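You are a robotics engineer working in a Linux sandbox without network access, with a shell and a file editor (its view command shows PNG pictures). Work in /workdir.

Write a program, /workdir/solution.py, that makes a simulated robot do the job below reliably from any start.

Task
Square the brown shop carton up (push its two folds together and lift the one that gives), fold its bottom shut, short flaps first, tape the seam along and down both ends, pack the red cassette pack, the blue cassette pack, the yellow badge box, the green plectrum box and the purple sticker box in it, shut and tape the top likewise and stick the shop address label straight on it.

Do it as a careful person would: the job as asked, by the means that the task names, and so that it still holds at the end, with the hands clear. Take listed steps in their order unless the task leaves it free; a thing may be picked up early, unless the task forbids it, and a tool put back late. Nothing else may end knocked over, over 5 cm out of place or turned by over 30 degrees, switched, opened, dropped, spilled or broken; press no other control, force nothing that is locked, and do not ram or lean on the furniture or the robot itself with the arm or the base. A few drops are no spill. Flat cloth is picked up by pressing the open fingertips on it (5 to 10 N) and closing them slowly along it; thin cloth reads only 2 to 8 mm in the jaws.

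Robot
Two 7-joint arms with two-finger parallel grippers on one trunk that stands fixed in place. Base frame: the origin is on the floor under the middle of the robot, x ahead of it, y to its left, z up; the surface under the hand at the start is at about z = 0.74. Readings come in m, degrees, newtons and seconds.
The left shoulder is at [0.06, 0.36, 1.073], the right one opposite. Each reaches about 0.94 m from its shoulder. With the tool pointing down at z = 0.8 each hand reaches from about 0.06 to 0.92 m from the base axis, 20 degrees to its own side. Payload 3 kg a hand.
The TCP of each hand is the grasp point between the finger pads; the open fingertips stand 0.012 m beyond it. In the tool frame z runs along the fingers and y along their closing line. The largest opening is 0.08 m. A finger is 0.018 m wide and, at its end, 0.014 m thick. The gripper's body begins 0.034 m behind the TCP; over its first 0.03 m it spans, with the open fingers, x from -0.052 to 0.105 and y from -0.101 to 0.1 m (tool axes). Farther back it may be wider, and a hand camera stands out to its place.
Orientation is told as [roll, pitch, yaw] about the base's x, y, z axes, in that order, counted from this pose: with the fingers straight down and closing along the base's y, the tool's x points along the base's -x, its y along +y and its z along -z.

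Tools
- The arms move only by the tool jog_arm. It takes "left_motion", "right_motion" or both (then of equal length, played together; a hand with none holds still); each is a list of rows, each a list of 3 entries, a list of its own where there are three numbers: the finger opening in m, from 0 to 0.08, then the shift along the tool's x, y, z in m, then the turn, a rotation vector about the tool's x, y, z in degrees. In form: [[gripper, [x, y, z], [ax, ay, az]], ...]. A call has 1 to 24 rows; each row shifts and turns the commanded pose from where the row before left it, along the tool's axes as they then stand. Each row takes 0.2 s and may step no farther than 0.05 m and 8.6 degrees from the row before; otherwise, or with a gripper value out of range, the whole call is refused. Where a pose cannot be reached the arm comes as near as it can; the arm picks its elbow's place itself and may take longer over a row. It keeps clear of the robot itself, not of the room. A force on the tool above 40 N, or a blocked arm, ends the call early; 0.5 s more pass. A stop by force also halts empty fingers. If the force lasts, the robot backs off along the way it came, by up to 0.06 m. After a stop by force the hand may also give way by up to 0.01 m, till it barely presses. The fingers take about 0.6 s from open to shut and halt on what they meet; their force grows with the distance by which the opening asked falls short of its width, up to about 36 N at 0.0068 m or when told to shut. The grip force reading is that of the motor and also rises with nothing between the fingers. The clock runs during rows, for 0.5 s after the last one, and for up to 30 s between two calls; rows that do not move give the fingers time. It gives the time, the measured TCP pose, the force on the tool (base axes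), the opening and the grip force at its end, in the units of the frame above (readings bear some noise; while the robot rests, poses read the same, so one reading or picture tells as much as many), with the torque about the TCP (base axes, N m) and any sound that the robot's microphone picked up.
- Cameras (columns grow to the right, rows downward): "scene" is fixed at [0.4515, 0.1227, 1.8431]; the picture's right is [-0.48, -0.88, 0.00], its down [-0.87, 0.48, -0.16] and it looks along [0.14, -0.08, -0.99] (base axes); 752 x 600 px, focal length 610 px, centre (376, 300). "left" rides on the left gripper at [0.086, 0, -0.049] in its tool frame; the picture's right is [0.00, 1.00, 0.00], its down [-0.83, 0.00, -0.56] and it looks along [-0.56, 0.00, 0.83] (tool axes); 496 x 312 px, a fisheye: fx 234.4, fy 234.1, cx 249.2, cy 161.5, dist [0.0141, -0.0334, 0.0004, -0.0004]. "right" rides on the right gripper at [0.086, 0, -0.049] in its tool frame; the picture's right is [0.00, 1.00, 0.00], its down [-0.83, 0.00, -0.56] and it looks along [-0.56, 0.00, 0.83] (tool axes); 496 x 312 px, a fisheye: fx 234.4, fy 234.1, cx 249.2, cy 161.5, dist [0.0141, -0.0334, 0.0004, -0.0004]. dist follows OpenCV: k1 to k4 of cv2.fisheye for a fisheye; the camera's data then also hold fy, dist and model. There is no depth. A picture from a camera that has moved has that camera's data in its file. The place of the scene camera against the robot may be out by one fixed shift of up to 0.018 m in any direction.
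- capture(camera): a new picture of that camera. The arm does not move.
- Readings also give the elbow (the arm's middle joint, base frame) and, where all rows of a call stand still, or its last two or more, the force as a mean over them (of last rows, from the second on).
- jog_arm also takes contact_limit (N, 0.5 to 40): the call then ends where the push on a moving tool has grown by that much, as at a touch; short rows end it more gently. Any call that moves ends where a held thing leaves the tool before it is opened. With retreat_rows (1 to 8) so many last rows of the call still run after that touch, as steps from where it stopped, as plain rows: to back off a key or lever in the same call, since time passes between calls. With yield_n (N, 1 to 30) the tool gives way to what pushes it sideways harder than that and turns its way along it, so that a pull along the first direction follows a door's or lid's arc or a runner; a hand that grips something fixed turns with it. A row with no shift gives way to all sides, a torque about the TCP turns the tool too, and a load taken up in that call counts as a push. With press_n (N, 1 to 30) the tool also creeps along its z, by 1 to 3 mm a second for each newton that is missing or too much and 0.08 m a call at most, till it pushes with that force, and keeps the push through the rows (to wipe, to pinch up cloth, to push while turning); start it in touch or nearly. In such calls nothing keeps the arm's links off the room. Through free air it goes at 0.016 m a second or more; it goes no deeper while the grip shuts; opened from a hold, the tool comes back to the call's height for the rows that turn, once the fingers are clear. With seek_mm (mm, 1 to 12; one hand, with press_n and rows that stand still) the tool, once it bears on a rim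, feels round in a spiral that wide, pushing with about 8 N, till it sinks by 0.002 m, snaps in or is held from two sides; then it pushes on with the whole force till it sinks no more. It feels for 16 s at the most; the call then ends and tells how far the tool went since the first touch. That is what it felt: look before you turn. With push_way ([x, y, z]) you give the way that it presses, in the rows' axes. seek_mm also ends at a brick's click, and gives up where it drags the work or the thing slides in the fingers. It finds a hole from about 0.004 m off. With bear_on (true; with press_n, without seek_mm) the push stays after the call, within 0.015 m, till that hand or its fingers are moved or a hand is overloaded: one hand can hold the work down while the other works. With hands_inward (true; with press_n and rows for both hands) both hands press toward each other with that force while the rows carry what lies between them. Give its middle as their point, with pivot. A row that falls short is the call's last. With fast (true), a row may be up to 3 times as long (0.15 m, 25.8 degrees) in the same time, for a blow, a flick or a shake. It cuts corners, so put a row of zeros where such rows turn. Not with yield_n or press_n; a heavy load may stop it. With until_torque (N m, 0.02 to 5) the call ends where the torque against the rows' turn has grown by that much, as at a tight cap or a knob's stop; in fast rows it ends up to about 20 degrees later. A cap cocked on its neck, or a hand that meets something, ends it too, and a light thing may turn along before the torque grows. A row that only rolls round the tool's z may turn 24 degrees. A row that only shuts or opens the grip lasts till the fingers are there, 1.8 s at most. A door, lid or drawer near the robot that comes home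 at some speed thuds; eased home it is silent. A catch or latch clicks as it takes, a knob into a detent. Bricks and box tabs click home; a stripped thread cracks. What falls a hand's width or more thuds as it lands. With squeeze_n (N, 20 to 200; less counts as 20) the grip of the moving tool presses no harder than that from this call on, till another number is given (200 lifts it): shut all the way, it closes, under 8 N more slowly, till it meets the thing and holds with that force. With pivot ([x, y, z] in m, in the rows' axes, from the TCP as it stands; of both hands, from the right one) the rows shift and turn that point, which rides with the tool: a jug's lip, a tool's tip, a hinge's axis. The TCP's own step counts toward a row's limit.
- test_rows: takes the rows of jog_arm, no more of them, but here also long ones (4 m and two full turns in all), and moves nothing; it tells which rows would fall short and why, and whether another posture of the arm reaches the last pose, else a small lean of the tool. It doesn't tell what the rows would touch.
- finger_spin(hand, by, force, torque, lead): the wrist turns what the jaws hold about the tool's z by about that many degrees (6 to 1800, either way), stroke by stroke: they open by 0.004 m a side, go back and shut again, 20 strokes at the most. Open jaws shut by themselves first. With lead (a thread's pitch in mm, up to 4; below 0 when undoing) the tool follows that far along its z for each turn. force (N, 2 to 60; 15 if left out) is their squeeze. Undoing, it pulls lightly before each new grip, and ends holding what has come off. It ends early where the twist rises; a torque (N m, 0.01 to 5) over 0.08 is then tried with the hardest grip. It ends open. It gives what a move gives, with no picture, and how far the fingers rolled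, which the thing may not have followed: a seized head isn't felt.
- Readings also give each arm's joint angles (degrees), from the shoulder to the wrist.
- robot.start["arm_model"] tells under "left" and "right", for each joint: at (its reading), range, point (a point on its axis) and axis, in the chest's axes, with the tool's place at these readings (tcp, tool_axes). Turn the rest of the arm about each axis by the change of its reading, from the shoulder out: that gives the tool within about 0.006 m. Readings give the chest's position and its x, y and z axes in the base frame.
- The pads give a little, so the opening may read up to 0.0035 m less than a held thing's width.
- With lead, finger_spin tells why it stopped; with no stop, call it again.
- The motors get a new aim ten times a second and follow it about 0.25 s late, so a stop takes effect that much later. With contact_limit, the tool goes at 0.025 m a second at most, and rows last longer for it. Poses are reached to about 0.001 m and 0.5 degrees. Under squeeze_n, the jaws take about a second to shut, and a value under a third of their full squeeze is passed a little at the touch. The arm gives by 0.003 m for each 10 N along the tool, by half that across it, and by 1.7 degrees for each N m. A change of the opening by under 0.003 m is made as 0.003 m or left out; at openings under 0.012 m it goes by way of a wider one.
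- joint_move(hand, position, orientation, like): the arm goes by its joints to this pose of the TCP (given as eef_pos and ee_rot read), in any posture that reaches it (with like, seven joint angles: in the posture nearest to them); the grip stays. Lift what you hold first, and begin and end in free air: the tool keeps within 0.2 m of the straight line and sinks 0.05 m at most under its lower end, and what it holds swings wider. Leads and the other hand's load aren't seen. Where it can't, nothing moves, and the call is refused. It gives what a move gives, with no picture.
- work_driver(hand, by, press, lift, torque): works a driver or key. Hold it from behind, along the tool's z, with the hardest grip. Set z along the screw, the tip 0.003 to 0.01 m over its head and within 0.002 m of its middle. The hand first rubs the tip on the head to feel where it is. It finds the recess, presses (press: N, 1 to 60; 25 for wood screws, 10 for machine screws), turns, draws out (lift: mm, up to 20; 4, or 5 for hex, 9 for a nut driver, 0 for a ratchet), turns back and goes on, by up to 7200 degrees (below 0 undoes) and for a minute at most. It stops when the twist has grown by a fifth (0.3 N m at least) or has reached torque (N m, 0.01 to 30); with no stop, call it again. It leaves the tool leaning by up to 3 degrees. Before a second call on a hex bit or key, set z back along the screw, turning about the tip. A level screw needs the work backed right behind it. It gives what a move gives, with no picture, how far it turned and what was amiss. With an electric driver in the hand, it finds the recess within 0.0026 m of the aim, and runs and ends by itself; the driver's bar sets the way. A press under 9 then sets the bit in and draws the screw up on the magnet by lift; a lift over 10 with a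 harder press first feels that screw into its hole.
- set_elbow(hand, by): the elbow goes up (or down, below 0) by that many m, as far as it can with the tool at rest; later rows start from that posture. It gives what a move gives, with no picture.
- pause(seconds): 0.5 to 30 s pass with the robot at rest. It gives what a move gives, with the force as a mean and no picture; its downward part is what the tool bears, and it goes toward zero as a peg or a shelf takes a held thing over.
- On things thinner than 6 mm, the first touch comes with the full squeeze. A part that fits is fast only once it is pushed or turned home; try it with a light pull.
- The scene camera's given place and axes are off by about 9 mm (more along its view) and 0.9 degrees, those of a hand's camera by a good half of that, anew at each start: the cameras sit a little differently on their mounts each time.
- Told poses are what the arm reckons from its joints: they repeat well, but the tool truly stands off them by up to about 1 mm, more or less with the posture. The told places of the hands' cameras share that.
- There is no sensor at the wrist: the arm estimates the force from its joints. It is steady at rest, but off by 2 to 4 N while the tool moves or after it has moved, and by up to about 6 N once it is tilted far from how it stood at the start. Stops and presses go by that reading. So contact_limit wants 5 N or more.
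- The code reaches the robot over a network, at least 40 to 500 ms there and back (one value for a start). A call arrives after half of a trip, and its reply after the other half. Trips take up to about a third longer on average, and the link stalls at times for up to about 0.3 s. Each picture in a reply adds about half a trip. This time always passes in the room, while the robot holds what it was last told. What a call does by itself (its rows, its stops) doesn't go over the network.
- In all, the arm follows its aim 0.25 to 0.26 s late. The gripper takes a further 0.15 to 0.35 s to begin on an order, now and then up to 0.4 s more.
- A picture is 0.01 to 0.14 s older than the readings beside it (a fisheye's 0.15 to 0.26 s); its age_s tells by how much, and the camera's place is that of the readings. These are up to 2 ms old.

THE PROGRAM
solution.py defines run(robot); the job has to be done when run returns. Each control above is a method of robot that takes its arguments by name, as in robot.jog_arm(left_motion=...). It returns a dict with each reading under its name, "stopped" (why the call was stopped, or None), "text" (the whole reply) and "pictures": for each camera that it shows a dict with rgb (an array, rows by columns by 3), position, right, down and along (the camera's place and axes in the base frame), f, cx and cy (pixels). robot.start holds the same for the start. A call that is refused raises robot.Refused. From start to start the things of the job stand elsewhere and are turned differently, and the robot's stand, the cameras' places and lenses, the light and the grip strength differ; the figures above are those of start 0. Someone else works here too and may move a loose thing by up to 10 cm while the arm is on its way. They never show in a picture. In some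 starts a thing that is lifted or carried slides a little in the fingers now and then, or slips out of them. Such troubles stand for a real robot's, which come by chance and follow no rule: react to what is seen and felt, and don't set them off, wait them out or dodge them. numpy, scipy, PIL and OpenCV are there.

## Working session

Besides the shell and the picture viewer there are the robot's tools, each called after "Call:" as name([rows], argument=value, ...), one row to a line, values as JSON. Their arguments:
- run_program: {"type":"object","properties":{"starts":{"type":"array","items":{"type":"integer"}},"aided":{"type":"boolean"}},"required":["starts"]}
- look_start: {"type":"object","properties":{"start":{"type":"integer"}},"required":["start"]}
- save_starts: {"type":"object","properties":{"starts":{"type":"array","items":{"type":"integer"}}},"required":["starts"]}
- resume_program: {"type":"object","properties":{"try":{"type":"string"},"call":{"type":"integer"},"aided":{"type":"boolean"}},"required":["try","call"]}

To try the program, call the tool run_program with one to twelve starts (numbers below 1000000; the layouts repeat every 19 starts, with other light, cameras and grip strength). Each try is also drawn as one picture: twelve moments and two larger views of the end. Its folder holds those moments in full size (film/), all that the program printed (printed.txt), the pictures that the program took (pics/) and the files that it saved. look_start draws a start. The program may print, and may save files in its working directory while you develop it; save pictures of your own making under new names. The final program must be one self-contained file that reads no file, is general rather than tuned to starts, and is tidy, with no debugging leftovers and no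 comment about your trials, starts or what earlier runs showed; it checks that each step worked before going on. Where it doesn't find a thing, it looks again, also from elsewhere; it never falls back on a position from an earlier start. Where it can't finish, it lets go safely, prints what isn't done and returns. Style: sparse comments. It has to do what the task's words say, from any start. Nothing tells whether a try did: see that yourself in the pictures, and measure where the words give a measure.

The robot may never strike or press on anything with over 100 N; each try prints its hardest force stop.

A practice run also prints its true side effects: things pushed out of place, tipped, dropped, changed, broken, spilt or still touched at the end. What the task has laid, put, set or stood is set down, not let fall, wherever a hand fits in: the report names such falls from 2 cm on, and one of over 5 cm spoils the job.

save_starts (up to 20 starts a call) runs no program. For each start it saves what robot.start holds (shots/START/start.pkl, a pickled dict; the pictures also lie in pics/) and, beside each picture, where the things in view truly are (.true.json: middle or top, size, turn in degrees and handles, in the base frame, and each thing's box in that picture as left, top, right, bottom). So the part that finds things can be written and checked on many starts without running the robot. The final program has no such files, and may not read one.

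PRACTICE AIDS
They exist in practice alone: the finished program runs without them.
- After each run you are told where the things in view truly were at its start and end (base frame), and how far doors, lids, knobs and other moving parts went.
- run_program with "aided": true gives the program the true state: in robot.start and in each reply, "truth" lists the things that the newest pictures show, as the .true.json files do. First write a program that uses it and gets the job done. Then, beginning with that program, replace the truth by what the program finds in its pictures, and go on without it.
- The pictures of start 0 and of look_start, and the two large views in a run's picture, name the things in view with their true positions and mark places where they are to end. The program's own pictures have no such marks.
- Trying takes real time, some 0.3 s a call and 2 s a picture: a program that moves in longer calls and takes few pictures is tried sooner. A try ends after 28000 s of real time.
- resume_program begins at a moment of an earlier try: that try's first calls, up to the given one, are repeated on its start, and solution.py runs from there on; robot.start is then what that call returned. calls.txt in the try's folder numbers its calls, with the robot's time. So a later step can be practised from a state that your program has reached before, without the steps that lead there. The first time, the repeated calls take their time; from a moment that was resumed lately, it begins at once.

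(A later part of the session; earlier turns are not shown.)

```bash
cd /workdir; cat src/f_poses.py; cat src/h_carton.py
```

```text
from e_world import *
# ---------------------------------------------------------------- hand poses at the carton
# u runs along the carton from the left hand to the right one, v away from the robot.

TIP = np.array([(x, y, 0.012) for x in (-0.009, 0.009) for y in (-0.012, 0.012)])
WALL = 0.113
LID = 0.0505


def pair(pose, carton, *args, **options):
    return {h: pose(carton, h, *args, **options) for h in HANDS}


def lifted(pose, by):
    return (pose[0] + by * Z, *pose[1:])


def apart(carton, poses, by):
    return {h: (pose[0] + by * SIDE[h] * carton.u, *pose[1:]) for h, pose in poses.items()}


def tip_at(point, R, into):
    """The pose that puts the foremost corner of the shut fingers at a point."""
    tips = TIP @ R.T
    return point - tips[np.argmax(tips @ into)], R, 0.0


def drag_pose(carton, hand, up=0.0):
    """Fingertips on top of the flat carton."""
    out = SIDE[hand] * carton.u
    return at_height(carton.centre + 0.105 * out, TABLE + 0.0205 + up), aim(-Z, out), 0.05


def fold_pose(carton, hand, angle, overlap=0.0, slide=0.0, up=0.0):
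    """A hand at its fold while the carton opens to `angle` and its left fold slides to the right."""
    u, v = carton.u, carton.v
    slid = slide * (1 - cos(min(angle, 84))) / (1 - cos(84))
    fold = at_height(carton.pose, TABLE + up) + (slid - 0.11 - 0.08 * cos(carton.pose[3])) * u
    if hand == "left":
        lean = np.interp(angle, [45, 80], [0, 32])
        R = turn(v, -lean) @ aim(-Z, -u)
        height = np.interp(angle, [5, 24], [0.0012, 0.003]) + 0.018 * sin(lean)
        return fold + (overlap - 0.003 * sin(angle)) * u + height * Z - R @ vec(-0.009, 0, 0.012), R, 0.03
    R = turn(v, -np.interp(angle, [20, 80], [0, 48])) @ aim(-Z, u)
    fold += (0.22 + 0.16 * cos(angle) - overlap) * u + (0.003 + 0.163 * sin(angle)) * Z
    return fold - R @ vec(-0.009, 0, np.interp(angle, [2, 45, 80], [0.005, 0.003, 0.002])), R, 0.03


def pinch_pose(carton, hand, point, roll, off):
    """Shut fingers against an end wall at `point`, the hand rolled about the carton's length."""
    out = SIDE[hand] * carton.u
    spin = turn(carton.u, -roll)
    p, R, _ = tip_at((WALL + off) * out, aim(0.25 * carton.v - cos(25) * out - sin(25) * Z, Z), -out)
    return point + spin @ p, spin @ R, 0.0


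def shear_pose(carton, hand, angle, sharp, off=0.0):
    """Shut fingers by a corner of the upturned carton, which opens to `angle`; `sharp` picks the diagonal."""
    u, v = SIDE[hand] * carton.u, SIDE[hand] * carton.v
    along, out = cos(angle) * u + sin(angle) * v, sin(angle) * u - cos(angle) * v
    R = aim(0.25 * carton.v - cos(25) * u - sin(25) * Z, Z)
    return tip_at(carton.centre + 0.11 * u + sharp * 0.036 * along + (CARD + off) * out, R, -out)


def flip_pose(carton, hand, goal, quarter, t, off=-0.003, up=0.0):
    """The pinched carton at share `t` of a quarter turn (or of none) on its way to `goal`."""
    now = carton.moved(*(carton.pose[:3] + t * (goal - carton.pose[:3])))
    grip = {1: (0, -0.025, 0), 0: (0, 0, 0.02), -1: (0, 0.02, 0.045) if carton.roll % 2 else (0, 0, 0.01)}[quarter]
    hull = np.array([(0, y, z) for y in (-0.083, 0.083) for z in (-0.05 if carton.sealed else -0.128, 0.128)])
    height = -(hull @ turn(X, -90 * (carton.roll + quarter * t)).T)[:, 2].min()
    point = at_height(now.pose, TABLE + height + up) + turn(Z, now.pose[2]) @ turn(X, -90 * quarter * t) @ grip
    return pinch_pose(now, hand, point, {1: -22, 0: 10, -1: 68}[quarter] + 90 * quarter * t, off)


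def straddle_pose(carton, hand, angle, opening=0.08, roll=None, lift=0.0, back=0.0):
    """One finger folds the short flap to `angle`; the other stands outside the near long flap."""
    c, v, out = carton.centre, carton.v, SIDE[hand] * carton.u
    R = aim(-cos(15) * out - sin(15) * Z, Z)
    R = turn(cross(R[:, 0], v), roll or np.interp(angle, [30, 92], [18, 36])) @ R
    face, rise = cos(angle) * out + sin(angle) * Z, cos(angle) * Z - sin(angle) * out
    point = c + 0.11 * out + 0.044 * Z + np.interp(angle, [0, 90], [0.04, 0.022]) * rise
    point += (0.003 + lift - 0.004 * sin(angle) ** 4) * face
    inner = np.sign(R[:, 1] @ v)
    tips = np.array([R @ vec(x, inner * (opening / 2 + y), 0.012) for x in (-0.009, 0.009) for y in (0, 0.0135)])
    p = point - tips[np.argmin(tips @ face)]
    return p - (0.026 + (p + tips.mean(0) - c) @ v) * v + back * out, R, opening


def seam_pose(carton, angle, along, lean, off=0.0, radius=0.066):
    """The left hand's far finger on the far long flap; once the jaws span the seam, they hold both."""
    c, u, v = carton.centre, carton.u, carton.v
    R = aim(lean * u - Z, -u)
    point = c + along * u + 0.08 * v + 0.048 * Z + radius * (cos(angle) * Z - sin(angle) * v)
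    point += (0.003 + off) * (cos(angle) * v + sin(angle) * Z)
    opening = min(0.08, 2 * (point - c) @ v)
    return point - R @ vec(0.009, 0, 0.012) - opening / 2 * v, R, opening


def flap_pose(carton, hand, long, angle, side, off=0.0, up=0.0):
    """Shut fingers on a top flap that leans out by `angle`: inside it (side -1) or outside (+1)."""
    end = SIDE[hand] * carton.u
    out = SIDE[hand] * carton.v if long else end
    stagger = (np.interp(angle, [-20, 20], [0.05, 0.025]) if side < 0 else 0.025) * end
    hinge = carton.centre + (0.08 * out + 0.048 * Z + stagger if long else 0.11 * out + 0.044 * Z)
    rise, face = cos(angle) * Z + sin(angle) * out, side * (cos(angle) * out - sin(angle) * Z)
    lean = (0.25 if side > 0 else 0.15) if long else (0.4 if side > 0 else 0.0)
    R = aim(-Z - 0.25 * end - lean * out, end)
    corner = np.sign(R.T @ -face)[:2] * ((0, 0.0145) if long else (0.009, 0))
    point = hinge + (0.08 * rise + 0.018 * R[:, 2] if R[:, 2] @ face > 0 else 0.062 * rise) + 0.0015 * face
    if side > 0:
        off += np.interp(angle, [35, 80], [0, 0.014])
    return point - R @ vec(*corner, 0.012) + up * Z + off * side * out, R, 0.0


def gun_pose(carton, grasp, along, height, lean):
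    """The pose that puts the gun's roller at a place on the seam's plane, leaning to the left."""
    u = carton.u
    axes = aim(carton.v, cos(lean) * Z - sin(lean) * u) @ DOWN
    R = axes @ grasp[1].T
    return carton.centre + along * u + height * Z - axes @ GUN_ROLLER - R @ grasp[0], R, 0.0


def look_pose(carton, hand, posture):
    """The hand camera looks at the carton from beyond its end."""
    if posture == "inward":
        return (*pinch_pose(carton, hand, carton.centre + 0.17 * Z, 15, 0.085)[:2], 0.0)
    out = SIDE[hand] * carton.u
    low = carton.sealed and carton.roll == UPRIGHT
    return at_height(carton.centre + 0.23 * out, 1.0 if low else 1.07), aim(-Z - 0.3 * out, out), 0.08


def work_room(place):
    """The room that the carton and the hands take near the table, from squaring to the last flap."""
    standing = Carton(np.r_[place, 90, np.zeros(8)], UPTURNED)
    lying = replace(standing, roll=LYING).moved(*lying_place(place))
    spread = Carton(np.r_[place, 90, [90] * 4, -125, -125, -110, -110], UPRIGHT, True)
    poses = [flip_pose(lying, h, place, 1, t, off) for h in HANDS for t, off in ((0, 0.03), (0, 0), (1, 0), (1, 0.03))]
    for start, goal in ((standing, lying.pose[:3]), (lying, place)):
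        sealed = replace(start, sealed=True)
        poses += [flip_pose(sealed, h, goal, -1, t, off) for h in HANDS for t in (0, 0.5, 1) for off in (0, 0.03)]
    for h in HANDS:
        poses += [straddle_pose(spread, h, a) for a in (-25, 45, 92)]
        poses += [straddle_pose(spread, h, 92, 0.034, 60, back=back) for back in (0, 0.07)]
        poses += [flap_pose(spread, h, long, 80, 1) for long in (0, 1)]
    return np.concatenate([*(hand_shape(*p) for p in poses), standing.boxes(), lying.boxes(), spread.boxes()])


def lying_place(place):
    return np.r_[place[:2] - 0.03 * heading(place[2] + 90)[:2], place[2]]


def squaring_room(flat, slide):
    poses = [fold_pose(flat, h, angle, -0.008, slide) for h in HANDS for angle in (2, 24, 45, 62, 84)]
    poses.append(fold_pose(flat, "left", 84, -0.02, slide))
    return np.concatenate([*(hand_shape(*p) for p in poses), flat.boxes()])
from g_items import *
# ---------------------------------------------------------------- squaring and turning the carton

# How far the fingers push past the folds at each angle: hard until the carton gives, then lightly.
OPENING_ARC = ((2, 0.011), (5, 0.011), (10, 0.007), (16, 0.005), (24, 0.003), (35, 0.003), (45, 0.002),
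               (55, 0.002), (60, 0.002), (65, 0.001), (70, 0.001), (75, 0.001), (80, 0.001), (84, 0.001))


def low_part(boxes):
    return boxes[corners(boxes).reshape(len(boxes), 8, 3)[..., 2].min(1) < TABLE + 0.1]


def sheet(carton):
    return placed(block((-0.19, 0.19), (-0.129, 0.129), (0, 0.012)), at_height(carton.pose, TABLE), turn(Z, carton.pose[2]))


def between(a, b, t):
    return a.moved(*(a.pose + t * (b.pose - a.pose))[:3])


class Folder(Handler):
    """Squares the carton up, turns it over and works its flaps."""

    def __init__(self, robot):
        super().__init__(robot)
        self.flat_place = None
        self.slide = 0.0

    def standing_things(self):
        return self.obstacles("carton", *ITEMS)[2:]

    def plan(self):
        """Chooses where to work: within both arms' reach, on the table, and clear of the feeder."""
        feeder, gun = self.fixtures()[2:], self.gun.body
        options = []

        def crowding(shape):
            return 0.8 * (gap(shape, gun) < 0.012) - 120 * min(gap(shape, feeder), 0.02)

        for yaw in (-90, -97, -83):
            room = low_part(work_room(vec(0, 0, yaw)))
            for x, y in itertools.product(np.arange(0.44, 0.57, 0.015), np.arange(-0.14, -0.01, 0.02)):
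                place = vec(x, y, yaw)
                stretch, cramp = (norm(place[:2] - self.rig.arms[h].points[1, :2]) for h in HANDS)
                if x > self.edge + 0.1 + abs(yaw + 90) * 0.002 and stretch < 0.66:
                    shape = placed(room, at_height(place, 0), np.eye(3))
                    cost = norm((place - (0.49, -0.06, -90)) / (0.04, 0.06, 4))
                    cost += 60 * max(0, stretch - 0.63) + 30 * max(0, 0.46 - cramp)
                    options.append((cost + crowding(shape), place, shape))
        best = None
        for cost, place, shape in sorted(options, key=lambda option: option[0])[:12]:
            for slide in (0.143, 0.07, 0.0):
                flat = flat_carton(*lying_place(place) - np.r_[(slide - 0.08) * heading(place[2])[:2], 0])
                squaring = low_part(squaring_room(flat, slide))
                room = np.concatenate([shape, squaring])
                in_the_way = sum(gap(room, item.boxes()) < 0.012 for item in self.items.values())
                total = cost + crowding(squaring) + 0.4 * in_the_way
                if best is None or total < best[0]:
                    best = total, place, flat, slide, room
        if best is None:
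            raise Setback("there is no room to work on the carton")
        _, self.place, self.flat_place, self.slide, self.keep_free = best

    def drag_way(self):
        """Stops for the flat carton on its way to its place, clear of gun and feeder, and the room it sweeps."""
        fixed, start, goal = self.standing_things(), self.carton, self.flat_place
        best = None
        shifts = sorted(itertools.product((0, -0.04, 0.04, -0.08), (0, -0.05, 0.05)), key=norm)
        for shift, share in itertools.product(shifts, (0.5, 0.0, 1.0)):
            via = between(start, goal, 0.5)
            via = between(start, goal, share).moved(*(via.pose[:2] + shift), between(start, goal, share).pose[2])
            if via.pose[0] < self.edge + 0.07:
                continue
            way = [between(a, b, t) for a, b in ((start, via), (via, goal)) for t in np.linspace(0, 1, 7)[1:]]
            room = np.concatenate([sheet(c) for c in way])
            clear = min(gap(room, fixed), gap(sheet(start), fixed), 0.015) - 0.02 * norm(shift) - 0.001 * (share != 0.5)
            if best is None or clear > best[0]:
                best = clear, way, room
        return best[1:]

    def clear_room(self):
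        """Sets aside the items that stand where the carton or the hands will be, or too close to them."""
        def astray(colour):
            item = self.items[colour]
            if gap(item.boxes(), self.keep_free) < 0.006:
                return True
            return not self.ready_to_pack(colour, item) and not any(self.grasps(item, self.packing_obstacles(colour)))

        working = self.keep_free
        if self.carton.pose[3] < 20:
            self.keep_free = np.concatenate([working, self.drag_way()[1]])
        try:
            for _ in range(10):
                colour = next(filter(astray, self.items), None)
                if not colour:
                    break
                self.make_way(colour)
        finally:
            self.keep_free = working

    def see_flat_carton(self):
        """Looks from above the folds; gives the views."""
        above = apart(self.carton, pair(drag_pose, self.carton, 0.25), 0.06)
        self.bring_both([above, pair(drag_pose, self.carton), pair(drag_pose, self.flat_place)], "down")
        self.rig.pause(0.5)
        views = [self.view(h) for h in HANDS]
        self.fit_carton(views, [self.carton], np.zeros(9))
        return views

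    def drag(self):
        """Slides the flat carton to its place with the fingertips on top of it."""
        rig = self.rig
        for _ in range(4):
            self.clear_room()
            before = self.carton
            self.update_items(self.see_flat_carton())
            if norm((self.carton.pose - self.flat_place.pose)[:3] / (0.008, 0.008, 2.5)) < 1:
                return
            way, room = self.drag_way()
            if norm(self.carton.centre - before.centre) > 0.01 or any(gap(room, t.boxes()) < 0.003 for t in self.items.values()):
                continue
            rig.both([pair(drag_pose, self.carton, up) for up in (0.1, 0.03)])
            rig.both([pair(drag_pose, self.carton, 0.008)], step=0.006, dwell=1)
            rest = [rig.force(h)[2] for h in HANDS]
            for up in (0.002, 0.0005, -0.001):
                rig.both([pair(drag_pose, self.carton, up)], step=0.002, dwell=2)
                if min(rig.force(h)[2] - before for h, before in zip(HANDS, rest)) > 7:
                    break
            rig.both([pair(drag_pose, c, up) for c in way], step=0.012, deg=3, dwell=1)
            self.carton = way[-1]
            rig.both([pair(drag_pose, self.carton, up) for up in (0.02, 0.12)])
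        raise Setback("the flat carton is not at its place")

    def update_items(self, views):
        """Follows items that somebody has moved."""
        for colour, item in self.items.items():
            shape = item.boxes()
            good, bad, _ = Cover(views, shape, colour, 0.02).counts(shape)
            if bad > 0.5 * good + 20:
                self.items[colour] = self.find_item(colour, views) or item

    def see_carton(self, hands=HANDS, posture="down", guesses=None, corner=2, bottom=2, top=2):
        """Looks at the squared carton; the numbers say how unsure its corners and flaps are, in degrees."""
        if len(hands) == 1:
            self.travel(hands[0], look_pose(self.carton, hands[0], posture), posture)
        else:
            self.bring_both([pair(look_pose, self.carton, posture)], posture)
        self.rig.pause(0.5)
        views = [self.view(h) for h in hands]
        slack = np.r_[corner, [0 if self.carton.sealed else bottom] * 4, [top] * 4]
        try:
            self.fit_carton(views, guesses or [self.carton], slack)
        except Setback:
            rolls = [replace(self.carton, roll=roll) for roll in range(4)] if self.carton.roll or len(self.items) == len(ITEMS) else []
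            self.fit_carton(views, rolls or [self.carton], np.r_[15, 25 * (slack[1:] > 0)])
        return views

    def open_up(self):
        """Pushes the folds together, lifts the right one, and bends the corners past square."""
        rig, carton, level = self.rig, self.carton, {h: 0.0 for h in HANDS}

        def folds(angle, overlap, up=0.0):
            return {h: fold_pose(carton, h, angle, overlap, self.slide, level[h] + up) for h in HANDS}

        p, R, _ = folds(84, 0)["left"]
        away = [(p - 0.015 * carton.u + 0.01 * Z, R), (p - 0.14 * carton.u + 0.16 * Z, R)]
        for h, last in (("left", away), ("right", [folds(134, 0)["right"], folds(87, 0)["right"], lifted(folds(87, -0.05)["right"], 0.06)])):
            self.travel(h, folds(2, -0.008, 0.1)[h], "down", then=[folds(a, 0)[h] for a in (2, 24, 45, 65, 84)] + last)
        rig.both([folds(2, -0.008, 0.02)], step=0.02)
        rig.both([folds(2, -0.008, 0.003)], step=0.004)
        level = self.feel_table(folds(2, -0.008))
        rig.both([folds(2, -0.008), folds(*OPENING_ARC[0])], step=0.004, dwell=1)
        self.carton = carton.opened(60, self.slide)
        rig.both([folds(*point) for point in OPENING_ARC[1:]], step=0.008, deg=4)
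        rig.move("right", folds(87, 0, -0.004)["right"], step=0.003)
        rig.move("left", away, step=0.015)
        self.bend_corners(87)

    def feel_table(self, poses):
        """How much higher than expected each hand finds the table."""
        rig, level = self.rig, {}
        before = {h: rig.force(h)[2] for h in HANDS}
        for depth in (0.002, 0.004, 0.006):
            lower = {h: (at_height(poses[h][0], TABLE + 0.012 - depth), *poses[h][1:]) for h in HANDS if h not in level}
            rig.go(step=0.001, dwell=2, **lower)
            for h in HANDS:
                if h not in level and (abs(rig.force(h)[2] - before[h]) > 4 or depth > 0.005):
                    level[h] = rig.pose(h)[0][2] - TABLE - 0.0122
            if len(level) == 2:
                return level

    def bend_corners(self, start):
        """Bends the corners well past square, twice, and eases them back to it."""
        def sweep(a, b, up):
            angles = np.linspace(a, b, int(abs(b - a) / 4) + 2)
            self.rig.move("right", [fold_pose(self.carton, "right", angle, up=up) for angle in angles], step=0.012, dwell=4)

        for begin, end in ((start, 95), (95, 87)):
            sweep(begin, 134, -0.002)
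            sweep(134, end, -0.001)
        self.rig.shift("right", 0.02 * Z + 0.004 * self.carton.u, step=0.005)
        self.rig.shift("right", 0.05 * self.carton.u + 0.04 * Z, step=0.015)
        self.carton = self.carton.opened(88)

    def square(self):
        if self.carton.pose[3] < 20:
            self.drag()
            self.open_up()
        for allowed in (4, 6, 9, 12):
            self.see_carton(corner=30)
            angle = self.carton.pose[3]
            if abs(angle - 90) < allowed:
                return
            if angle < 20:
                raise Setback("the carton has fallen flat again")
            start = fold_pose(self.carton, "right", angle, -0.008, up=-0.002)
            then = [start, *(fold_pose(self.carton, "right", a) for a in (90, 134))]
            self.rig.shift("left", 0.05 * Z - 0.06 * self.carton.u)
            self.travel("right", (start[0] + 0.05 * Z + 0.02 * self.carton.u, *start[1:]), "down", then=then)
            self.rig.move("right", start, step=0.01)
            self.bend_corners(angle)
        raise Setback("the carton does not stay square")

    def true_up(self):
        """Pushes the sharp corners of the upturned carton together."""
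        rig, carton = self.rig, self.carton
        start = carton.pose[3]
        sharp = np.sign(90 - start)

        def at(angle, off):
            return pair(shear_pose, carton, angle, sharp, off)

        rig.both([{h: lifted(pose, up) for h, pose in at(start, 0.05).items()} for up in (0.08, 0)], deg=7)
        rig.both([at(start, off) for off in (0.012, -0.001)], step=0.006, dwell=1)
        end = 90 - 2 * sharp
        rig.both([at(angle, -0.002) for angle in np.linspace(start, end, 9)], step=0.003, dwell=2)
        rig.both([at(end, 0.04)], step=0.006)
        carton.pose[3] = 90
        rig.both([pair(look_pose, carton, "inward")], step=0.03, deg=6)
        self.see_carton(posture="inward", corner=10)

    def flip(self, quarter, goal=None):
        """Pinches the end walls and gives the carton a quarter turn (or none) just off the table."""
        rig, carton = self.rig, self.carton
        roll = (carton.roll + quarter) % 4
        if goal is None:
            goal = lying_place(self.place) if roll % 2 else self.place

        def at(t, **options):
            return pair(flip_pose, carton, goal, quarter, t, **options)

        rig.both([at(0, off=0.05, up=0.08), at(0, off=0.03)], deg=7)
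        rig.both([at(0)], step=0.004, dwell=2)
        up = 0.006 if quarter else 0.0005
        after = replace(carton.moved(*goal), roll=roll)
        try:
            rig.both([at(0, up=0.7 * up), *(at(t, up=up) for t in np.linspace(0, 1, 19)), at(1, up=0.001)],
                     step=0.012, deg=5.1, dwell=2)
            self.carton = after
        finally:
            rig.both([apart(after, rig.told, 0.035)], step=0.008)
        rig.both([pair(look_pose, after, "inward")], step=0.03, deg=6)
        self.see_carton(posture="inward", guesses=[after, replace(after, roll=carton.roll)], corner=6, bottom=4, top=4)

    def turn_to(self, roll):
        """Turns the carton until it stands that way up at its place, with its corners square."""
        guesses = [replace(self.carton, roll=(self.carton.roll + k) % 4) for k in (0, 1, -1)]
        self.see_carton(posture="inward", guesses=guesses, corner=6)
        pushes = 0
        for _ in range(12):
            skew = 0 if self.carton.sealed else 90 - self.carton.pose[3]
            if self.carton.roll == LYING and skew > 12:
                self.square()
                self.see_carton(posture="inward")
            elif self.carton.roll != roll:
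                self.flip(1 if self.carton.roll < roll else -1)
            elif abs(skew) > 6 + 2 * pushes:
                self.true_up()
                pushes += 1
            elif norm((self.carton.pose[:3] - self.place) / (0.018, 0.018, 6)) > 1:
                self.flip(0)
            else:
                return
        raise Setback("the carton keeps slipping from the fingers")
```

```bash
cd /workdir; cat src/d_arm.py; cat t8.py; ls runs/119_start47
```

```text
from c_see import *
# ---------------------------------------------------------------- moving

# Joint angles that pick a posture: fingers down, fingers inward from the side, and holding the gun up.
POSTURES = {
    "down": {"left": (0, -5, 10, 130, 0, 50, 42), "right": (10, -5, 0, 130, 0, 50, 24)},
    "inward": {"left": (-10, -12, 22, 152, 95, 60, 46), "right": (10, -12, -22, 152, 70, 60, 46)},
    "gun": {"right": (45, -42, -22, 164, -146, 37, -34)},
}
LEAST_ELBOW_BEND = 41
SWIVELS = sorted(itertools.product((0, 25, -25, 50, -50), (0, 60, -60)), key=norm)
HOME = {"left": (vec(0.38, 0.32, 1.12), DOWN), "right": (vec(0.38, -0.42, 1.12), DOWN)}


class Arm:
    """Kinematics of one arm; angles in degrees."""

    def __init__(self, start, hand):
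        self.hand, model = hand, start["arm_model"][hand]
        chest, origin = np.array(start["chest axes"]).T, np.array(start["chest position"])
        self.zero = np.array(model["at"])
        self.low, self.high = np.array(model["range"], float).T
        self.low[3] = LEAST_ELBOW_BEND
        self.points = np.array(model["point"]) @ chest.T + origin
        self.axes = np.array([unit(a) for a in model["axis"]]) @ chest.T
        self.tcp, self.tool = chest @ model["tcp"] + origin, chest @ np.array(model["tool_axes"]).T

    def forward(self, q):
        """TCP, tool axes, joint places and joint axes."""
        M, shift, points, axes = np.eye(3), np.zeros(3), np.zeros((7, 3)), np.zeros((7, 3))
        for i, step in enumerate(spun(self.axes * (q - self.zero)[:, None])):
            points[i], axes[i] = M @ self.points[i] + shift, M @ self.axes[i]
            M = M @ step
            shift = points[i] - M @ self.points[i]
        return M @ self.tcp + shift, M @ self.tool, points, axes

    def toward(self, q, p, R):
        """The shortest joint step toward a pose, how far off it is, and the steps that leave the tool still."""
        tcp, axes, points, joints = self.forward(q)
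        error = np.r_[p - tcp, 0.3 * np.radians(rotvec(R @ axes.T))]
        J = np.vstack([np.cross(joints, tcp - points).T, 0.3 * joints.T])
        inverse = J.T @ np.linalg.inv(J @ J.T + 1e-4 * np.eye(6))
        return np.degrees(inverse @ error), norm(error), np.eye(7) - inverse @ J

    def solve(self, p, R, like, change=0):
        """Joint angles for a pose, near `like` and off the limits; None if it is out of reach."""
        q = np.array(POSTURES[like][self.hand] if isinstance(like, str) else like, float) + change
        if isinstance(like, str) and like == "down":
            q[6] = wrap(q[6] - SIDE[self.hand] * bearing(-R[:, 0]) + 45) - 45
        middle, half = (self.high + self.low) / 2, (self.high - self.low) / 2
        for i in range(36):
            step, error, idle = self.toward(q, p, R)
            if error < 5e-4 and i > 16:
                return q
            if i < 16:
                step -= idle @ (1000 * ((q - middle) / half) ** 7 / half)
            q = np.clip(q + step * min(1, 23 / (np.abs(step).max() + 1e-9)), self.low, self.high)
        return None

    def follow(self, poses, q, swing=np.inf):
        """The joint angles that straight moves through the poses lead to, as far as they are in reach
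        and no joint has to swing by more than that in one small step."""
        path = [q]
        for p, R, *_ in poses:
            p0, R0 = self.forward(q)[:2]
            twist = rotvec(R0.T @ R)
            count = int(max(norm(p - p0) / 0.015, norm(twist) / 5)) + 1
            for t in np.r_[np.arange(1, count + 1) / count, 1]:
                step, error, _ = self.toward(q, p0 + (p - p0) * t, R0 @ spun(twist * t))
                if np.abs(step).max() > swing:
                    return path
                q = q + step * min(1, 23 / (np.abs(step).max() + 1e-9))
            if error > 0.01:
                break
            path.append(q)
        return path

    def posture(self, poses, like, obstacles, beside=NOTHING, enough=0.95):
        """The posture for the first pose from which the others are reached best, and how well, up to 1."""
        def ease(q):
            links = self.links(q)
            return min(1, self.slack(q) / 12, gap(links, obstacles) / 0.04, 2 ** (gap(links, beside) / 0.06 - 1.2))

        best = None, -np.inf
        for elbow, wrist in SWIVELS:
            q = self.solve(*poses[0][:2], like, vec(elbow, 0, -elbow, 0, wrist, 0, -wrist))
            if q is None and not elbow and not wrist:
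                break
            path = self.follow(poses[1:], q, 13) if q is not None else []
            worst = min(map(ease, path)) if len(path) == len(poses) else -np.inf
            if worst > best[1] + 0.03:
                best = q, worst
            if best[1] > enough:
                break
        return best

    def slack(self, q):
        return min(np.min(q - self.low), np.min(self.high - q))

    def links(self, q):
        p, R, points, axes = self.forward(q)
        elbow, wrist, plate = points[3], points[5], points[5] + 0.088 * axes[5]
        back = axes[4] * np.sign(axes[4] @ (elbow - wrist))
        return np.concatenate([
            limb(points[1], points[2], 0.055, axes[3]),
            limb(elbow - 0.11 * axes[3], elbow + 0.11 * axes[3], 0.055, back),
            limb(wrist + 0.38 * back, wrist - 0.045 * back, 0.048, axes[5]),
            limb(plate + 0.2 * back, plate - 0.04 * back, 0.04, axes[5]),
            limb(p - 0.2 * R[:, 2], p - 0.3 * R[:, 2], 0.045, axes[5]),
            limb(points[1] - 0.125 * axes[1], points[1] + 0.125 * axes[1], 0.055, axes[0]),
        ])

    def elbow_room(self, q):
        """How far the forearm is from folding onto its own shoulder."""
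        links = self.links(q)
        return gap(links[2:4], links[5:]) + 0.035

    def shape(self, q, opening, load=NOTHING):
        pose = self.forward(q)[:2]
        return np.concatenate([hand_shape(*pose, opening), self.links(q), placed(load, *pose)])


class Rig:
    """The robot, with what it was last told and what it last read."""

    def __init__(self, robot):
        self.robot = robot
        self.reading = robot.start
        self.arms = {h: Arm(robot.start, h) for h in HANDS}
        self.lenses = {h: Lens(robot.start["pictures"][h]) for h in HANDS}
        self.told = {h: self.pose(h) for h in HANDS}
        self.opening = {h: 0.08 for h in HANDS}
        self.load = {h: NOTHING for h in HANDS}
        self.sounds = []
        self.wall = 0.55

    def pose(self, hand):
        return np.array(self.reading[hand + "_eef_pos"]), tool(*self.reading[hand + "_ee_rot"])

    def force(self, hand):
        return np.array(self.reading[hand + "_force"])

    def width(self, hand):
        return self.reading[hand + "_width"]

    def joints(self, hand):
        return np.array(self.reading[hand + "_joint angles"], float)

    def shape(self, hand):
        pose, links = self.pose(hand), self.arms[hand].links(self.joints(hand))
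        return np.concatenate([hand_shape(*pose, self.width(hand)), links, placed(self.load[hand], *pose)])

    def sweep(self, hand, poses):
        """The room that an arm will take at these poses."""
        arm = self.arms[hand]
        path = arm.follow(poses, self.joints(hand))
        return np.concatenate([NOTHING, *(arm.shape(q, self.width(hand), self.load[hand]) for q in path[1:])])

    def call(self, control, **arguments):
        try:
            reply = getattr(self.robot, control)(**arguments)
        except self.robot.Refused as refusal:
            raise Refusal(f"{control} was refused: {refusal}") from refusal
        if "left_eef_pos" in reply:
            self.reading = {k: reply[k] for k in reply if k.startswith(HANDS)}
        self.sounds += [line for line in reply["text"].splitlines() if "heard" in line]
        return reply

    def heard(self, sound):
        return any(sound in line for line in self.sounds)

    def pause(self, seconds):
        self.call("pause", seconds=seconds)

    def picture(self, hand):
        """A picture and the shape of what of the robot may stand in it."""
        picture = self.call("capture", camera=hand)["pictures"][hand]
        own = hand_shape(*self.pose(hand), self.width(hand))[[0, 4, 5, 6, 7]]
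        own = np.concatenate([own, placed(grown(self.load[hand], 0.004), *self.pose(hand))])
        return dict(picture), self.lenses[hand], grown(np.concatenate([own, self.shape(OTHER[hand])]), 0.003)

    def go(self, step=0.04, deg=8, dwell=0, left=None, right=None, swivel=False, **options):
        """Straight moves through waypoints (position, axes[, opening]), in rows of the given size.

        With a contact_limit it tells whether the tool touched something; any other stop is a setback,
        but for a flap that slides between open jaws, or a thing that is meant to swivel in them.
        """
        ways = {h: [w] if isinstance(w, tuple) else w for h, w in zip(HANDS, (left, right)) if w is not None}
        paths = {h: [(*self.told[h], self.opening[h])] for h in ways}
        for waypoints in zip(*ways.values()):
            legs = [(path, *path[-1], w) for path, w in zip(paths.values(), waypoints)]
            count = max(max(norm(w[0] - p) / step, norm(rotvec(R.T @ w[1])) / deg) for _, p, R, _, w in legs)
            count = max(1, int(np.ceil(count - 0.02)))
            for path, p, R, opening, w in legs:
                twist, opening = rotvec(R.T @ w[1]), w[2] if len(w) > 2 else opening
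                path += [(p + (w[0] - p) * t, R @ spun(twist * t), opening) for t in np.arange(1, count + 1) / count]
        paths = {h: path + path[-1:] * dwell for h, path in paths.items()}
        if "left" in paths:
            self.mind_wall(paths["left"])
        self.mind_hands(paths)
        done, total = 0, len(next(iter(paths.values()))) - 1
        while done < total:
            count = int(np.ceil((total - done) / np.ceil((total - done) / 24)))
            stopped = self.play({h: path[done + 1:done + 1 + count] for h, path in paths.items()}, options)
            short = [h for h in paths if self.astray(h)]
            for h in paths if stopped else short:
                self.told[h] = self.pose(h)
            if stopped and "left the" in stopped and all(self.opening[h] or swivel and self.width(h) > 0.01 for h in paths):
                count = int((re.findall(r"row (\d+)", stopped) or [count])[0])
            elif stopped and "contact_limit" in options and "left the" not in stopped:
                return True
            elif stopped or short:
                raise Setback(stopped or f"the {short[0]} hand fell short")
            done += count
        return False

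    def play(self, rows, options):
        motions = {}
        for h, poses in rows.items():
            motions[h + "_motion"] = [[float(opening), (R0.T @ (p - p0)).tolist(), rotvec(R0.T @ R).tolist()]
                                      for (p0, R0, *_), (p, R, opening) in zip([self.told[h], *poses], poses)]
            self.told[h], self.opening[h] = poses[-1][:2], poses[-1][2]
        return self.call("jog_arm", **motions, **options)["stopped"]

    def mind_wall(self, poses):
        arm = self.arms["left"]
        reaches = [corners(arm.links(q))[:, 1].max() for q in arm.follow(poses[::2], self.joints("left"))]
        if max(reaches) > max(self.wall - 0.005, reaches[0] + 0.005):
            raise Setback("the left arm would touch the wall")

    def mind_hands(self, paths):
        ways = [paths.get(h) or itertools.repeat((*self.told[h], self.opening[h])) for h in HANDS]
        rooms = [gap(hand_shape(*a), hand_shape(*b)) if norm(a[0] - b[0]) < 0.3 else 1 for a, b in zip(*ways)]
        if min(rooms) < min(0.002, rooms[0] - 0.002):
            raise Setback("the hands would touch each other")

    def astray(self, hand):
        (p, R), (aim_p, aim_R) = self.pose(hand), self.told[hand]
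        return norm(p - aim_p) > 0.006 + 0.0007 * norm(self.force(hand)) or norm(rotvec(R.T @ aim_R)) > 8

    def move(self, hand, waypoints, **options):
        return self.go(**{hand: waypoints}, **options)

    def both(self, poses, **options):
        """Moves both hands through a list of {hand: waypoint}."""
        return self.go(**{h: [pose[h] for pose in poses] for h in HANDS}, **options)

    def shift(self, hand, by, **options):
        p, R = self.told[hand]
        return self.move(hand, (p + by, R), **options)

    def fingers(self, hand, opening, **options):
        self.move(hand, (*self.told[hand], opening), dwell=5, **options)

    def route(self, hand, goal, obstacles):
        """A way in joint space that keeps off the obstacles, as short legs."""
        arm, start = self.arms[hand], self.joints(hand)
        obstacles = np.concatenate([obstacles, self.shape(OTHER[hand])])

        def raised(q, by):
            p, R = arm.forward(q)[:2]
            return arm.solve(p + by * Z, R, q)

        def room(q):
            return min(gap(arm.shape(q, self.opening[hand], self.load[hand]), obstacles), arm.elbow_room(q))

        def lowest(q):
            pose = arm.forward(q)[:2]
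            return corners(np.concatenate([hand_shape(*pose, 0), placed(self.load[hand], *pose)]))[:, 2].min()

        def level(by):
            """Stops near the straight line at which the load hangs no higher than it does at the ends."""
            ends = np.array([at_height(arm.forward(q)[0], lowest(q) + by) for q in (start, goal)])
            for t in np.linspace(0, 1, int(np.abs(goal - start).max() / 35) + 2)[1:-1]:
                q = start + (goal - start) * t
                p, R = arm.forward(q)[:2]
                yield arm.solve((1 - t, t) @ ends + (p[2] - lowest(q)) * Z - 4 * t * (1 - t) * by * SIDE[hand] * Y, R, q)

        def detours():
            yield from (list(level(by)) if len(self.load[hand]) else [] for by in (0, 0.04, 0.08))
            home = arm.solve(*HOME[hand], "down")
            for by, via in itertools.product((0, 0.08, 0.16), ([], [home])):
                yield [raised(start, by), *via, raised(goal, by)] if by else via
            ends = raised(start, 0.08), raised(goal, 0.08)
            for change in np.random.default_rng(0).normal(0, 30, (60, 7)):
                yield [ends[0], np.clip((start + goal) / 2 + change, arm.low + 10, arm.high - 10), ends[1]]

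        wanted = min(0.04, room(start) - 0.005, room(goal) - 0.005)
        best, best_room = None, -np.inf
        for index, via in enumerate(detours()):
            stops = [q for q in (start, *via, goal) if q is not None]
            way = [a + (b - a) * t for a, b in zip(stops, stops[1:])
                   for t in np.linspace(0, 1, 4 * int(np.abs(b - a).max() / 50 + 1) + 1)[1:]]
            rooms = list(itertools.takewhile(lambda least: least > best_room, map(room, way)))
            if len(rooms) == len(way):
                best, best_room = way[3::4], min(rooms)
            if best_room > min(wanted, 0.04 if 2 < index < 8 else 0.018):
                break
        if best_room < min(0, wanted):
            raise Setback(f"no free way for the {hand} arm")
        return best

    def travel(self, hand, pose, like, obstacles, then=(), beside=NOTHING, enough=0.95):
        """Goes by the joints to a pose in free air, in a posture near `like` that suits the poses to follow."""
        arm = self.arms[hand]
        opening = pose[2] if len(pose) > 2 else self.opening[hand]
        if opening and len(self.load[hand]):
            raise Setback(f"the {hand} hand is not empty")
        for margin in (0, 0.03, 0.06):
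            other = grown(self.shape(OTHER[hand]), margin) if margin else NOTHING
            goal, ease = arm.posture([pose, *then], like, obstacles, np.concatenate([beside, other]), enough)
            if ease < 0:
                raise Setback(f"out of the {hand} arm's reach")
            if opening != self.opening[hand]:
                self.fingers(hand, opening)
            if np.abs(goal - self.joints(hand)).max() < 2:
                return self.move(hand, pose[:2])
            way = self.route(hand, goal, np.concatenate([obstacles, other]))
            try:
                return self.swing(hand, way, pose)
            except Refusal as refusal:
                print(refusal)
        way = self.route(hand, goal, obstacles)
        self.move(hand, [arm.forward(q)[:2] for q in way[:-1]] + [pose[:2]], step=0.025, deg=6)

    def swing(self, hand, way, pose):
        arm = self.arms[hand]
        for q in way:
            p, R = pose[:2] if q is way[-1] else arm.forward(q)[:2]
            angles = Rotation.from_matrix(R @ DOWN).as_euler("xyz", degrees=True)
            reply = self.call("joint_move", hand=hand, position=p.tolist(), orientation=angles.tolist(), like=q.tolist())
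            self.told[hand] = self.pose(hand) if reply["stopped"] else (p, R)
            if reply["stopped"]:
                raise Setback(reply["stopped"])
import sys; sys.path.insert(0,'/workdir')
from tsee import *
N='slab bump cam wrist f f f f upper elbow fore plate link7 shoulder'.split()
def load(f):
    j=Job.__new__(Job); j.__dict__.update(unp(f)['job']); return j
def near(rig,ql,qr,k=3):
    a,b=rig.arms['left'].shape(np.array(ql,float),.07),rig.arms['right'].shape(np.array(qr,float),.02)
    return ' '.join(f'L{N[i]}-R{N[j]}:{g*1e3:.0f}' for g,i,j in sorted((gap(a[[i]],b[[j]]),i,j) for i in range(14) for j in range(14) if max(i,j)>7)[:k])
def setq(rig,h,q):
    q=np.array(q,float); p,R=rig.arms[h].forward(q)[:2]; rig.reading.update({h+'_joint angles':q,h+'_eef_pos':p,h+'_ee_rot':Rotation.from_matrix(R@DOWN).as_euler('xyz',degrees=True)}); rig.told[h]=p,R
if __name__=='__main__':
    j=load('runs/113_start17/s5.pkl'); rig=j.rig; R=(43,32,36,104,-99,90,-101)
    for L in ((-22,-19,23,114,8,84,-86),(-8,-31,13,132,5,78,-40),(2,-44,4,150,3,73,5),(10,30,44,110,-26,51,-18)): print(L,near(rig,L,R),'|',near(rig,L,(46,41,36,98,-104,99,-119)))
    print(rig.arms['right'].forward(np.array(R,float))[2].round(2)); print(rig.arms['left'].forward(np.array((-22,-19,23,114,8,84,-86.)))[2].round(2))
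    j=load('runs/113_start15/s14.pkl'); rig=j.rig; setq(rig,'left',(2,-44,4,150,3,73,5))
    j.take('right','gun',placed(GUN_BODY,-GUN_HOLD.T@GUN_GRIP,GUN_HOLD.T)); rig.opening['right']=0
    for q in ((3,-33,19,173,-143,34,-22),(9,-41,-35,172,-97,11,-60)):
        setq(rig,'right',q); a=rig.arms['right']
        g,e=a.posture([handle_pose(j.gun_rest,.05),handle_pose(j.gun_rest)],'down',j.obstacles())
        for w in rig.route('right',g,j.obstacles()):
            s=a.shape(w,0); print(w.round(),a.forward(w)[0].round(2),a.forward(w)[2][5].round(2),'own upper %.0f'%(1e3*gap(s[[0,1,2,3,12]],s[[8]])))
        print()
all.txt
calls.txt
film
film.png
log.txt
p0002.pkl
p0003.pkl
p0005.pkl
p0006.pkl
p0008.pkl
p0009.pkl
p0016.pkl
p0019.pkl
p0032.pkl
p0034.pkl
p0037.pkl
p0048.pkl
p0051.pkl
p0054.pkl
p0066.pkl
p0075.pkl
p0076.pkl
p0088.pkl
p0089.pkl
p0094.pkl
p0095.pkl
p0121.pkl
p0122.pkl
p0139.pkl
p0140.pkl
p0152.pkl
p0153.pkl
p0162.pkl
p0163.pkl
p0176.pkl
p0177.pkl
p0219.pkl
p0220.pkl
p0225.pkl
p0239.pkl
p0287.pkl
p0288.pkl
p0300.pkl
p0301.pkl
p0310.pkl
p0311.pkl
p0320.pkl
p0321.pkl
p0345.pkl
p0346.pkl
p0352.pkl
p0355.pkl
p0362.pkl
p0369.pkl
p0373.pkl
p0376.pkl
p0383.pkl
p0390.pkl
p0400.pkl
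p0403.pkl
p0412.pkl
p0419.pkl
p0423.pkl
p0426.pkl
p0435.pkl
p0442.pkl
p0449.pkl
p0452.pkl
p0462.pkl
p0465.pkl
p0468.pkl
p0477.pkl
p0483.pkl
p0484.pkl
p0490.pkl
p0493.pkl
p0496.pkl
p0499.pkl
p0503.pkl
p0508.pkl
p0512.pkl
p0515.pkl
p0518.pkl
p0521.pkl
p0525.pkl
p0530.pkl
p0534.pkl
p0537.pkl
p0540.pkl
p0543.pkl
p0547.pkl
p0552.pkl
p0556.pkl
p0559.pkl
p0562.pkl
p0565.pkl
p0569.pkl
p0574.pkl
p0578.pkl
p0581.pkl
p0584.pkl
p0587.pkl
p0591.pkl
p0596.pkl
p0602.pkl
p0603.pkl
p0609.pkl
p0612.pkl
p0615.pkl
p0618.pkl
p0622.pkl
p0627.pkl
p0631.pkl
p0634.pkl
p0637.pkl
p0640.pkl
p0644.pkl
p0649.pkl
p0653.pkl
p0656.pkl
p0659.pkl
p0662.pkl
p0666.pkl
p0671.pkl
p0675.pkl
p0678.pkl
p0681.pkl
p0684.pkl
p0688.pkl
p0693.pkl
p0697.pkl
p0700.pkl
p0703.pkl
p0706.pkl
p0710.pkl
p0715.pkl
pics
printed.txt
s1.pkl
s10.pkl
s11.pkl
s12.pkl
s2.pkl
s3.pkl
s4.pkl
s5.pkl
s6.pkl
s7.pkl
s8.pkl
s9.pkl
solution.py
```

```bash
cd /workdir; grep -l "" runs/*/printed.txt | wc -l; grep -H -E "left the|not in the fingers|slip" runs/*/printed.txt | grep -v "^runs/0[0-4]" | cut -c1-190 | tail -30; grep -n -B12 -A14 "left the" runs/119_start47/all.txt | cut -c1-170 | tail -60; grep -n "def hand_shape" -A22 src/a_geo.py; grep -n "def push_carton" -A30 src/l_label.py
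```

```text
35
runs/116_start38/printed.txt:pack the red cassette pack: stopped (left hand): the held thing left the tool; the commanded pose is now the measured one
150:def hand_shape(p, R, opening):
151-    w = opening / 2
152-    parts = [
153-        block((-0.02, 0.02), (-0.103, 0.103), (-0.11, -0.034)),
154-        block((-0.052, -0.02), (-0.016, 0.016), (-0.08, -0.045)),
155-        block((0.02, 0.105), (-0.017, 0.017), (-0.09, -0.053)),
156-        block((-0.044, 0.044), (-0.044, 0.044), (-0.22, -0.11)),
157-    ]
158-    for s in (-1, 1):
159-        parts.append(block((-0.009, 0.009), (s * w, s * (w + 0.0145)), (-0.008, 0.012)))
160-        parts.append(block((-0.011, 0.011), (s * w, s * (w + 0.026)), (-0.034, -0.008)))
161-    return placed(np.concatenate(parts), p, R)
162-
163-
164-def limb(a, b, radius, across):
165-    axes = aim(b - a, across)
166-    half = norm(b - a) / 2
167-    return placed(block((-radius, radius), (-radius, radius), (-half, half)), (a + b) / 2, axes)
82:    def push_carton(self, by):
83-        rig, carton = self.rig, self.carton
84-        after = carton.shifted(by * carton.u)
85-        self.home("right")
86-        self.travel("left", push_pose(carton, 0.015, 0.12), "down", then=[push_pose(carton, 0.015), push_pose(after, 0)])
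87-        rig.move("left", push_pose(carton, 0.015), step=0.015)
88-        rig.move("left", push_pose(after, 0), step=0.006, dwell=1)
89-        self.carton = after
90-        rig.move("left", [push_pose(after, 0.015), push_pose(after, 0.03, 0.12)], step=0.015)
91-        self.see_carton()
92-
93-    def face_label(self):
94-        """Brings a hand before the label and makes sure of where that is."""
95-        for sure in (False, True, True, True, True):
96-            by, grasp = self.plan_label()
97-            if by:
98-                self.push_carton(by + 0.005)
99-                continue
100-            way, label = grasp.taking(self.label), self.label
101-            self.home(OTHER[grasp.hand])
102-            self.travel(grasp.hand, (*way[0], 0.04), grasp.joints, then=way[1:])
103-            self.rig.pause(0.5)
104-            seen = self.find_label([self.view(grasp.hand)])
105-            self.label = seen or (label if sure else self.search(self.find_label))
106-            self.label.pose[2] = label.pose[2] + wrap(self.label.pose[2] - label.pose[2], 180)
107-            if (seen or sure) and norm(wrap(self.label.pose - label.pose) / (0.01, 0.01, 8)) < 1:
108-                return grasp
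109-        raise Setback("the label is not where it was seen")
110-
111-    def take_label(self):
112-        rig, grasp = self.rig, self.face_label()
```

```bash
cd /workdir; sed -n '/^class Cover/,/^def calibrate/p' src/c_see.py; cat src/x_job.py; cat cfg.py src/cfg.py 2>/dev/null
```

```text
class Cover:
    """Scores how well a shape covers one colour in some views."""

    def __init__(self, views, boxes, colour, margin):
        self.data = [(view.origin, *view.evidence(boxes, colour, margin)) for view in views]
        self.total = sum((weight > 0).sum() * area for _, _, weight, area in self.data) + 1

    def counts(self, boxes):
        """Pixels within the shape: of the colour, of the backdrop, and in all."""
        total = np.zeros(3)
        for origin, rays, weight, area in self.data:
            met = weight[struck(origin, rays, boxes)]
            total += area * vec((met > 0).sum(), (met < 0).sum(), len(met))
        return total

    def score(self, boxes):
        good, bad, _ = self.counts(boxes)
        return (good - bad) / self.total

    def match(self, boxes):
        """Near 1 where the shape is filled with the colour and little of it lies just outside."""
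        good, bad, seen = self.counts(boxes)
        spill = self.counts(grown(boxes, 0.012))[0] - good
        return (good - bad - spill) / max(good + bad, 0.7 * seen, 120)

    def scan(self, model, x, indices, values):
        """Tries the values in turn for each of some parameters."""
        for i in [*indices] * 2:
            trials = [np.where(np.arange(len(x)) == i, value, x) for value in (x[i], *values)]
            x = max(trials, key=lambda p: self.score(model(p)) - 2e-5 * abs(p[i] - x[i]))
        return x

    def climb(self, model, x, sigma, rounds=4):
        prior, scale = x, np.where(sigma > 0, sigma, 1)

        def worth(p):
            return self.score(model(p)) - 0.001 * (((p - prior) / scale) ** 2).sum()

        best = worth(x)
        for size in 0.5 ** np.arange(1, rounds + 1):
            for _ in range(6):
                before = best
                for i, sign in itertools.product(np.flatnonzero(sigma), (1, -1)):
                    trial = x + sign * size * sigma * (np.arange(len(x)) == i)
                    value = worth(trial)
                    if value > best:
                        x, best = trial, value
                if best < before + 1e-3:
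                    break
        return x, best


def misplaced(view, boxes, colour):
    """Whether a close view shows the table where a shape should be, or its colour beside it."""
    cover = Cover([view], boxes, colour, 0.04)
    good, bad, seen = cover.counts(boxes)
    spill = cover.counts(grown(boxes, 0.04))[0] - cover.counts(grown(boxes, 0.007))[0]
    return spill > 0.1 * seen + 50 or bad > 3 * good + 0.4 * seen


def blobs(view, colour, z, area):
    """Places, on the plane z, of the patches of a colour that could be a thing of that area."""
    found = (view.mask(colour) & view.over_table).astype(np.uint8)
    found = cv2.morphologyEx(cv2.morphologyEx(found, cv2.MORPH_CLOSE, np.ones((3, 3))), cv2.MORPH_OPEN, np.ones((3, 3)))
    count, labels = cv2.connectedComponents(found)
    points = view.on_plane(z)
    cell = ((points - view.origin) ** 2).sum(2) / view.lens.focal.prod()
    out = []
    for i in range(1, count):
        weight = cell[labels == i]
        if 0.2 * area < weight.sum() < 5 * area:
            out.append(np.average(points[labels == i], axis=0, weights=weight))
    return out


def find(shapes, colour, views, yaws, allowed=lambda thing: True):
    """The best fit of any of the shapes to the patches of a colour, and how well it matches."""
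    span = np.ptp(corners(shapes[0]), axis=0)
    area = min(span[0] * span[1], 4 * np.prod(np.linalg.norm(shapes[0][:, 1:3], axis=2), axis=1).sum())
    places = []
    for view in views:
        for p in blobs(view, colour, TABLE + corners(shapes[0])[:, 2].max() * 0.75, area):
            if all(norm(p - q) > 0.025 for q in places):
                places.append(p)
    best, best_match = None, 0
    sigma = vec(0.02 + 0.1 * span[0], 0.02 + 0.1 * span[0], 25)
    for p in places:
        cover = Cover(views, Thing(shapes[0], np.r_[p[:2], 0]).boxes(), colour, 0.04)
        for shape in shapes:
            trials = [Thing(shape, np.r_[p[:2], yaw]) for yaw in yaws]
            thing = max(trials, key=lambda t: cover.score(t.boxes()))
            thing.pose, _ = cover.climb(thing.boxes, thing.pose, sigma)
            match = cover.match(thing.boxes())
            if match > best_match and allowed(thing):
                best, best_match = thing, match
    if best:
        best.pose, _ = snap(best.boxes, best.pose, best.pose, vec(0.005, 0.005, 5), views, colour)
    return best, best_match


def table_edge(views):
    """The x of the table's near edge."""
    xs, ys = np.arange(0.1, 0.55, 0.004), np.arange(-0.7, 0.48, 0.02)
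    grid = np.dstack([*np.meshgrid(xs, ys), np.full((len(ys), len(xs)), TABLE)])
    starts = []
    for view in views:
        pixels = view.project(grid)
        bare = cv2.erode((view.sample(view.mask("table"), pixels) > 0.5).astype(np.uint8), np.ones((1, 9)), anchor=(0, 0))
        floor = view.sample(view.mask("floor"), pixels) > 0.5
        starts += [xs[i] for i, row in zip(bare.argmax(1), floor) if i > 4 and row[i - 4]]
    votes = [(np.abs(np.array(starts) - x) < 0.009).sum() for x in xs]
    if max(votes) < 8:
        raise Setback("the table's edge is not in view")
    first = next(x for x, count in zip(xs, votes) if count > 0.5 * max(votes))
    return float(np.median([x for x in starts if abs(x - first) < 0.02]))


def wall_line(view):
    """The y at which the floor meets the wall on the left."""
    xs, ys = np.arange(-0.3, 0.4, 0.02), np.arange(0.45, 0.8, 0.005)
    pixels = view.project(np.dstack([*np.meshgrid(xs, ys), np.zeros((len(ys), len(xs)))]))
    floor = view.sample(view.mask("floor"), pixels) > 0.5
    ends = [ys[np.argmin(np.r_[line[:-1], False])] for line in floor.T if line[:5].all()]
    return float(np.median(ends)) if ends else 0.55


def calibrate(sightings, lenses):
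CFG.update(stop=99,tries=3)cat: src/x_job.py: No such file or directory
```

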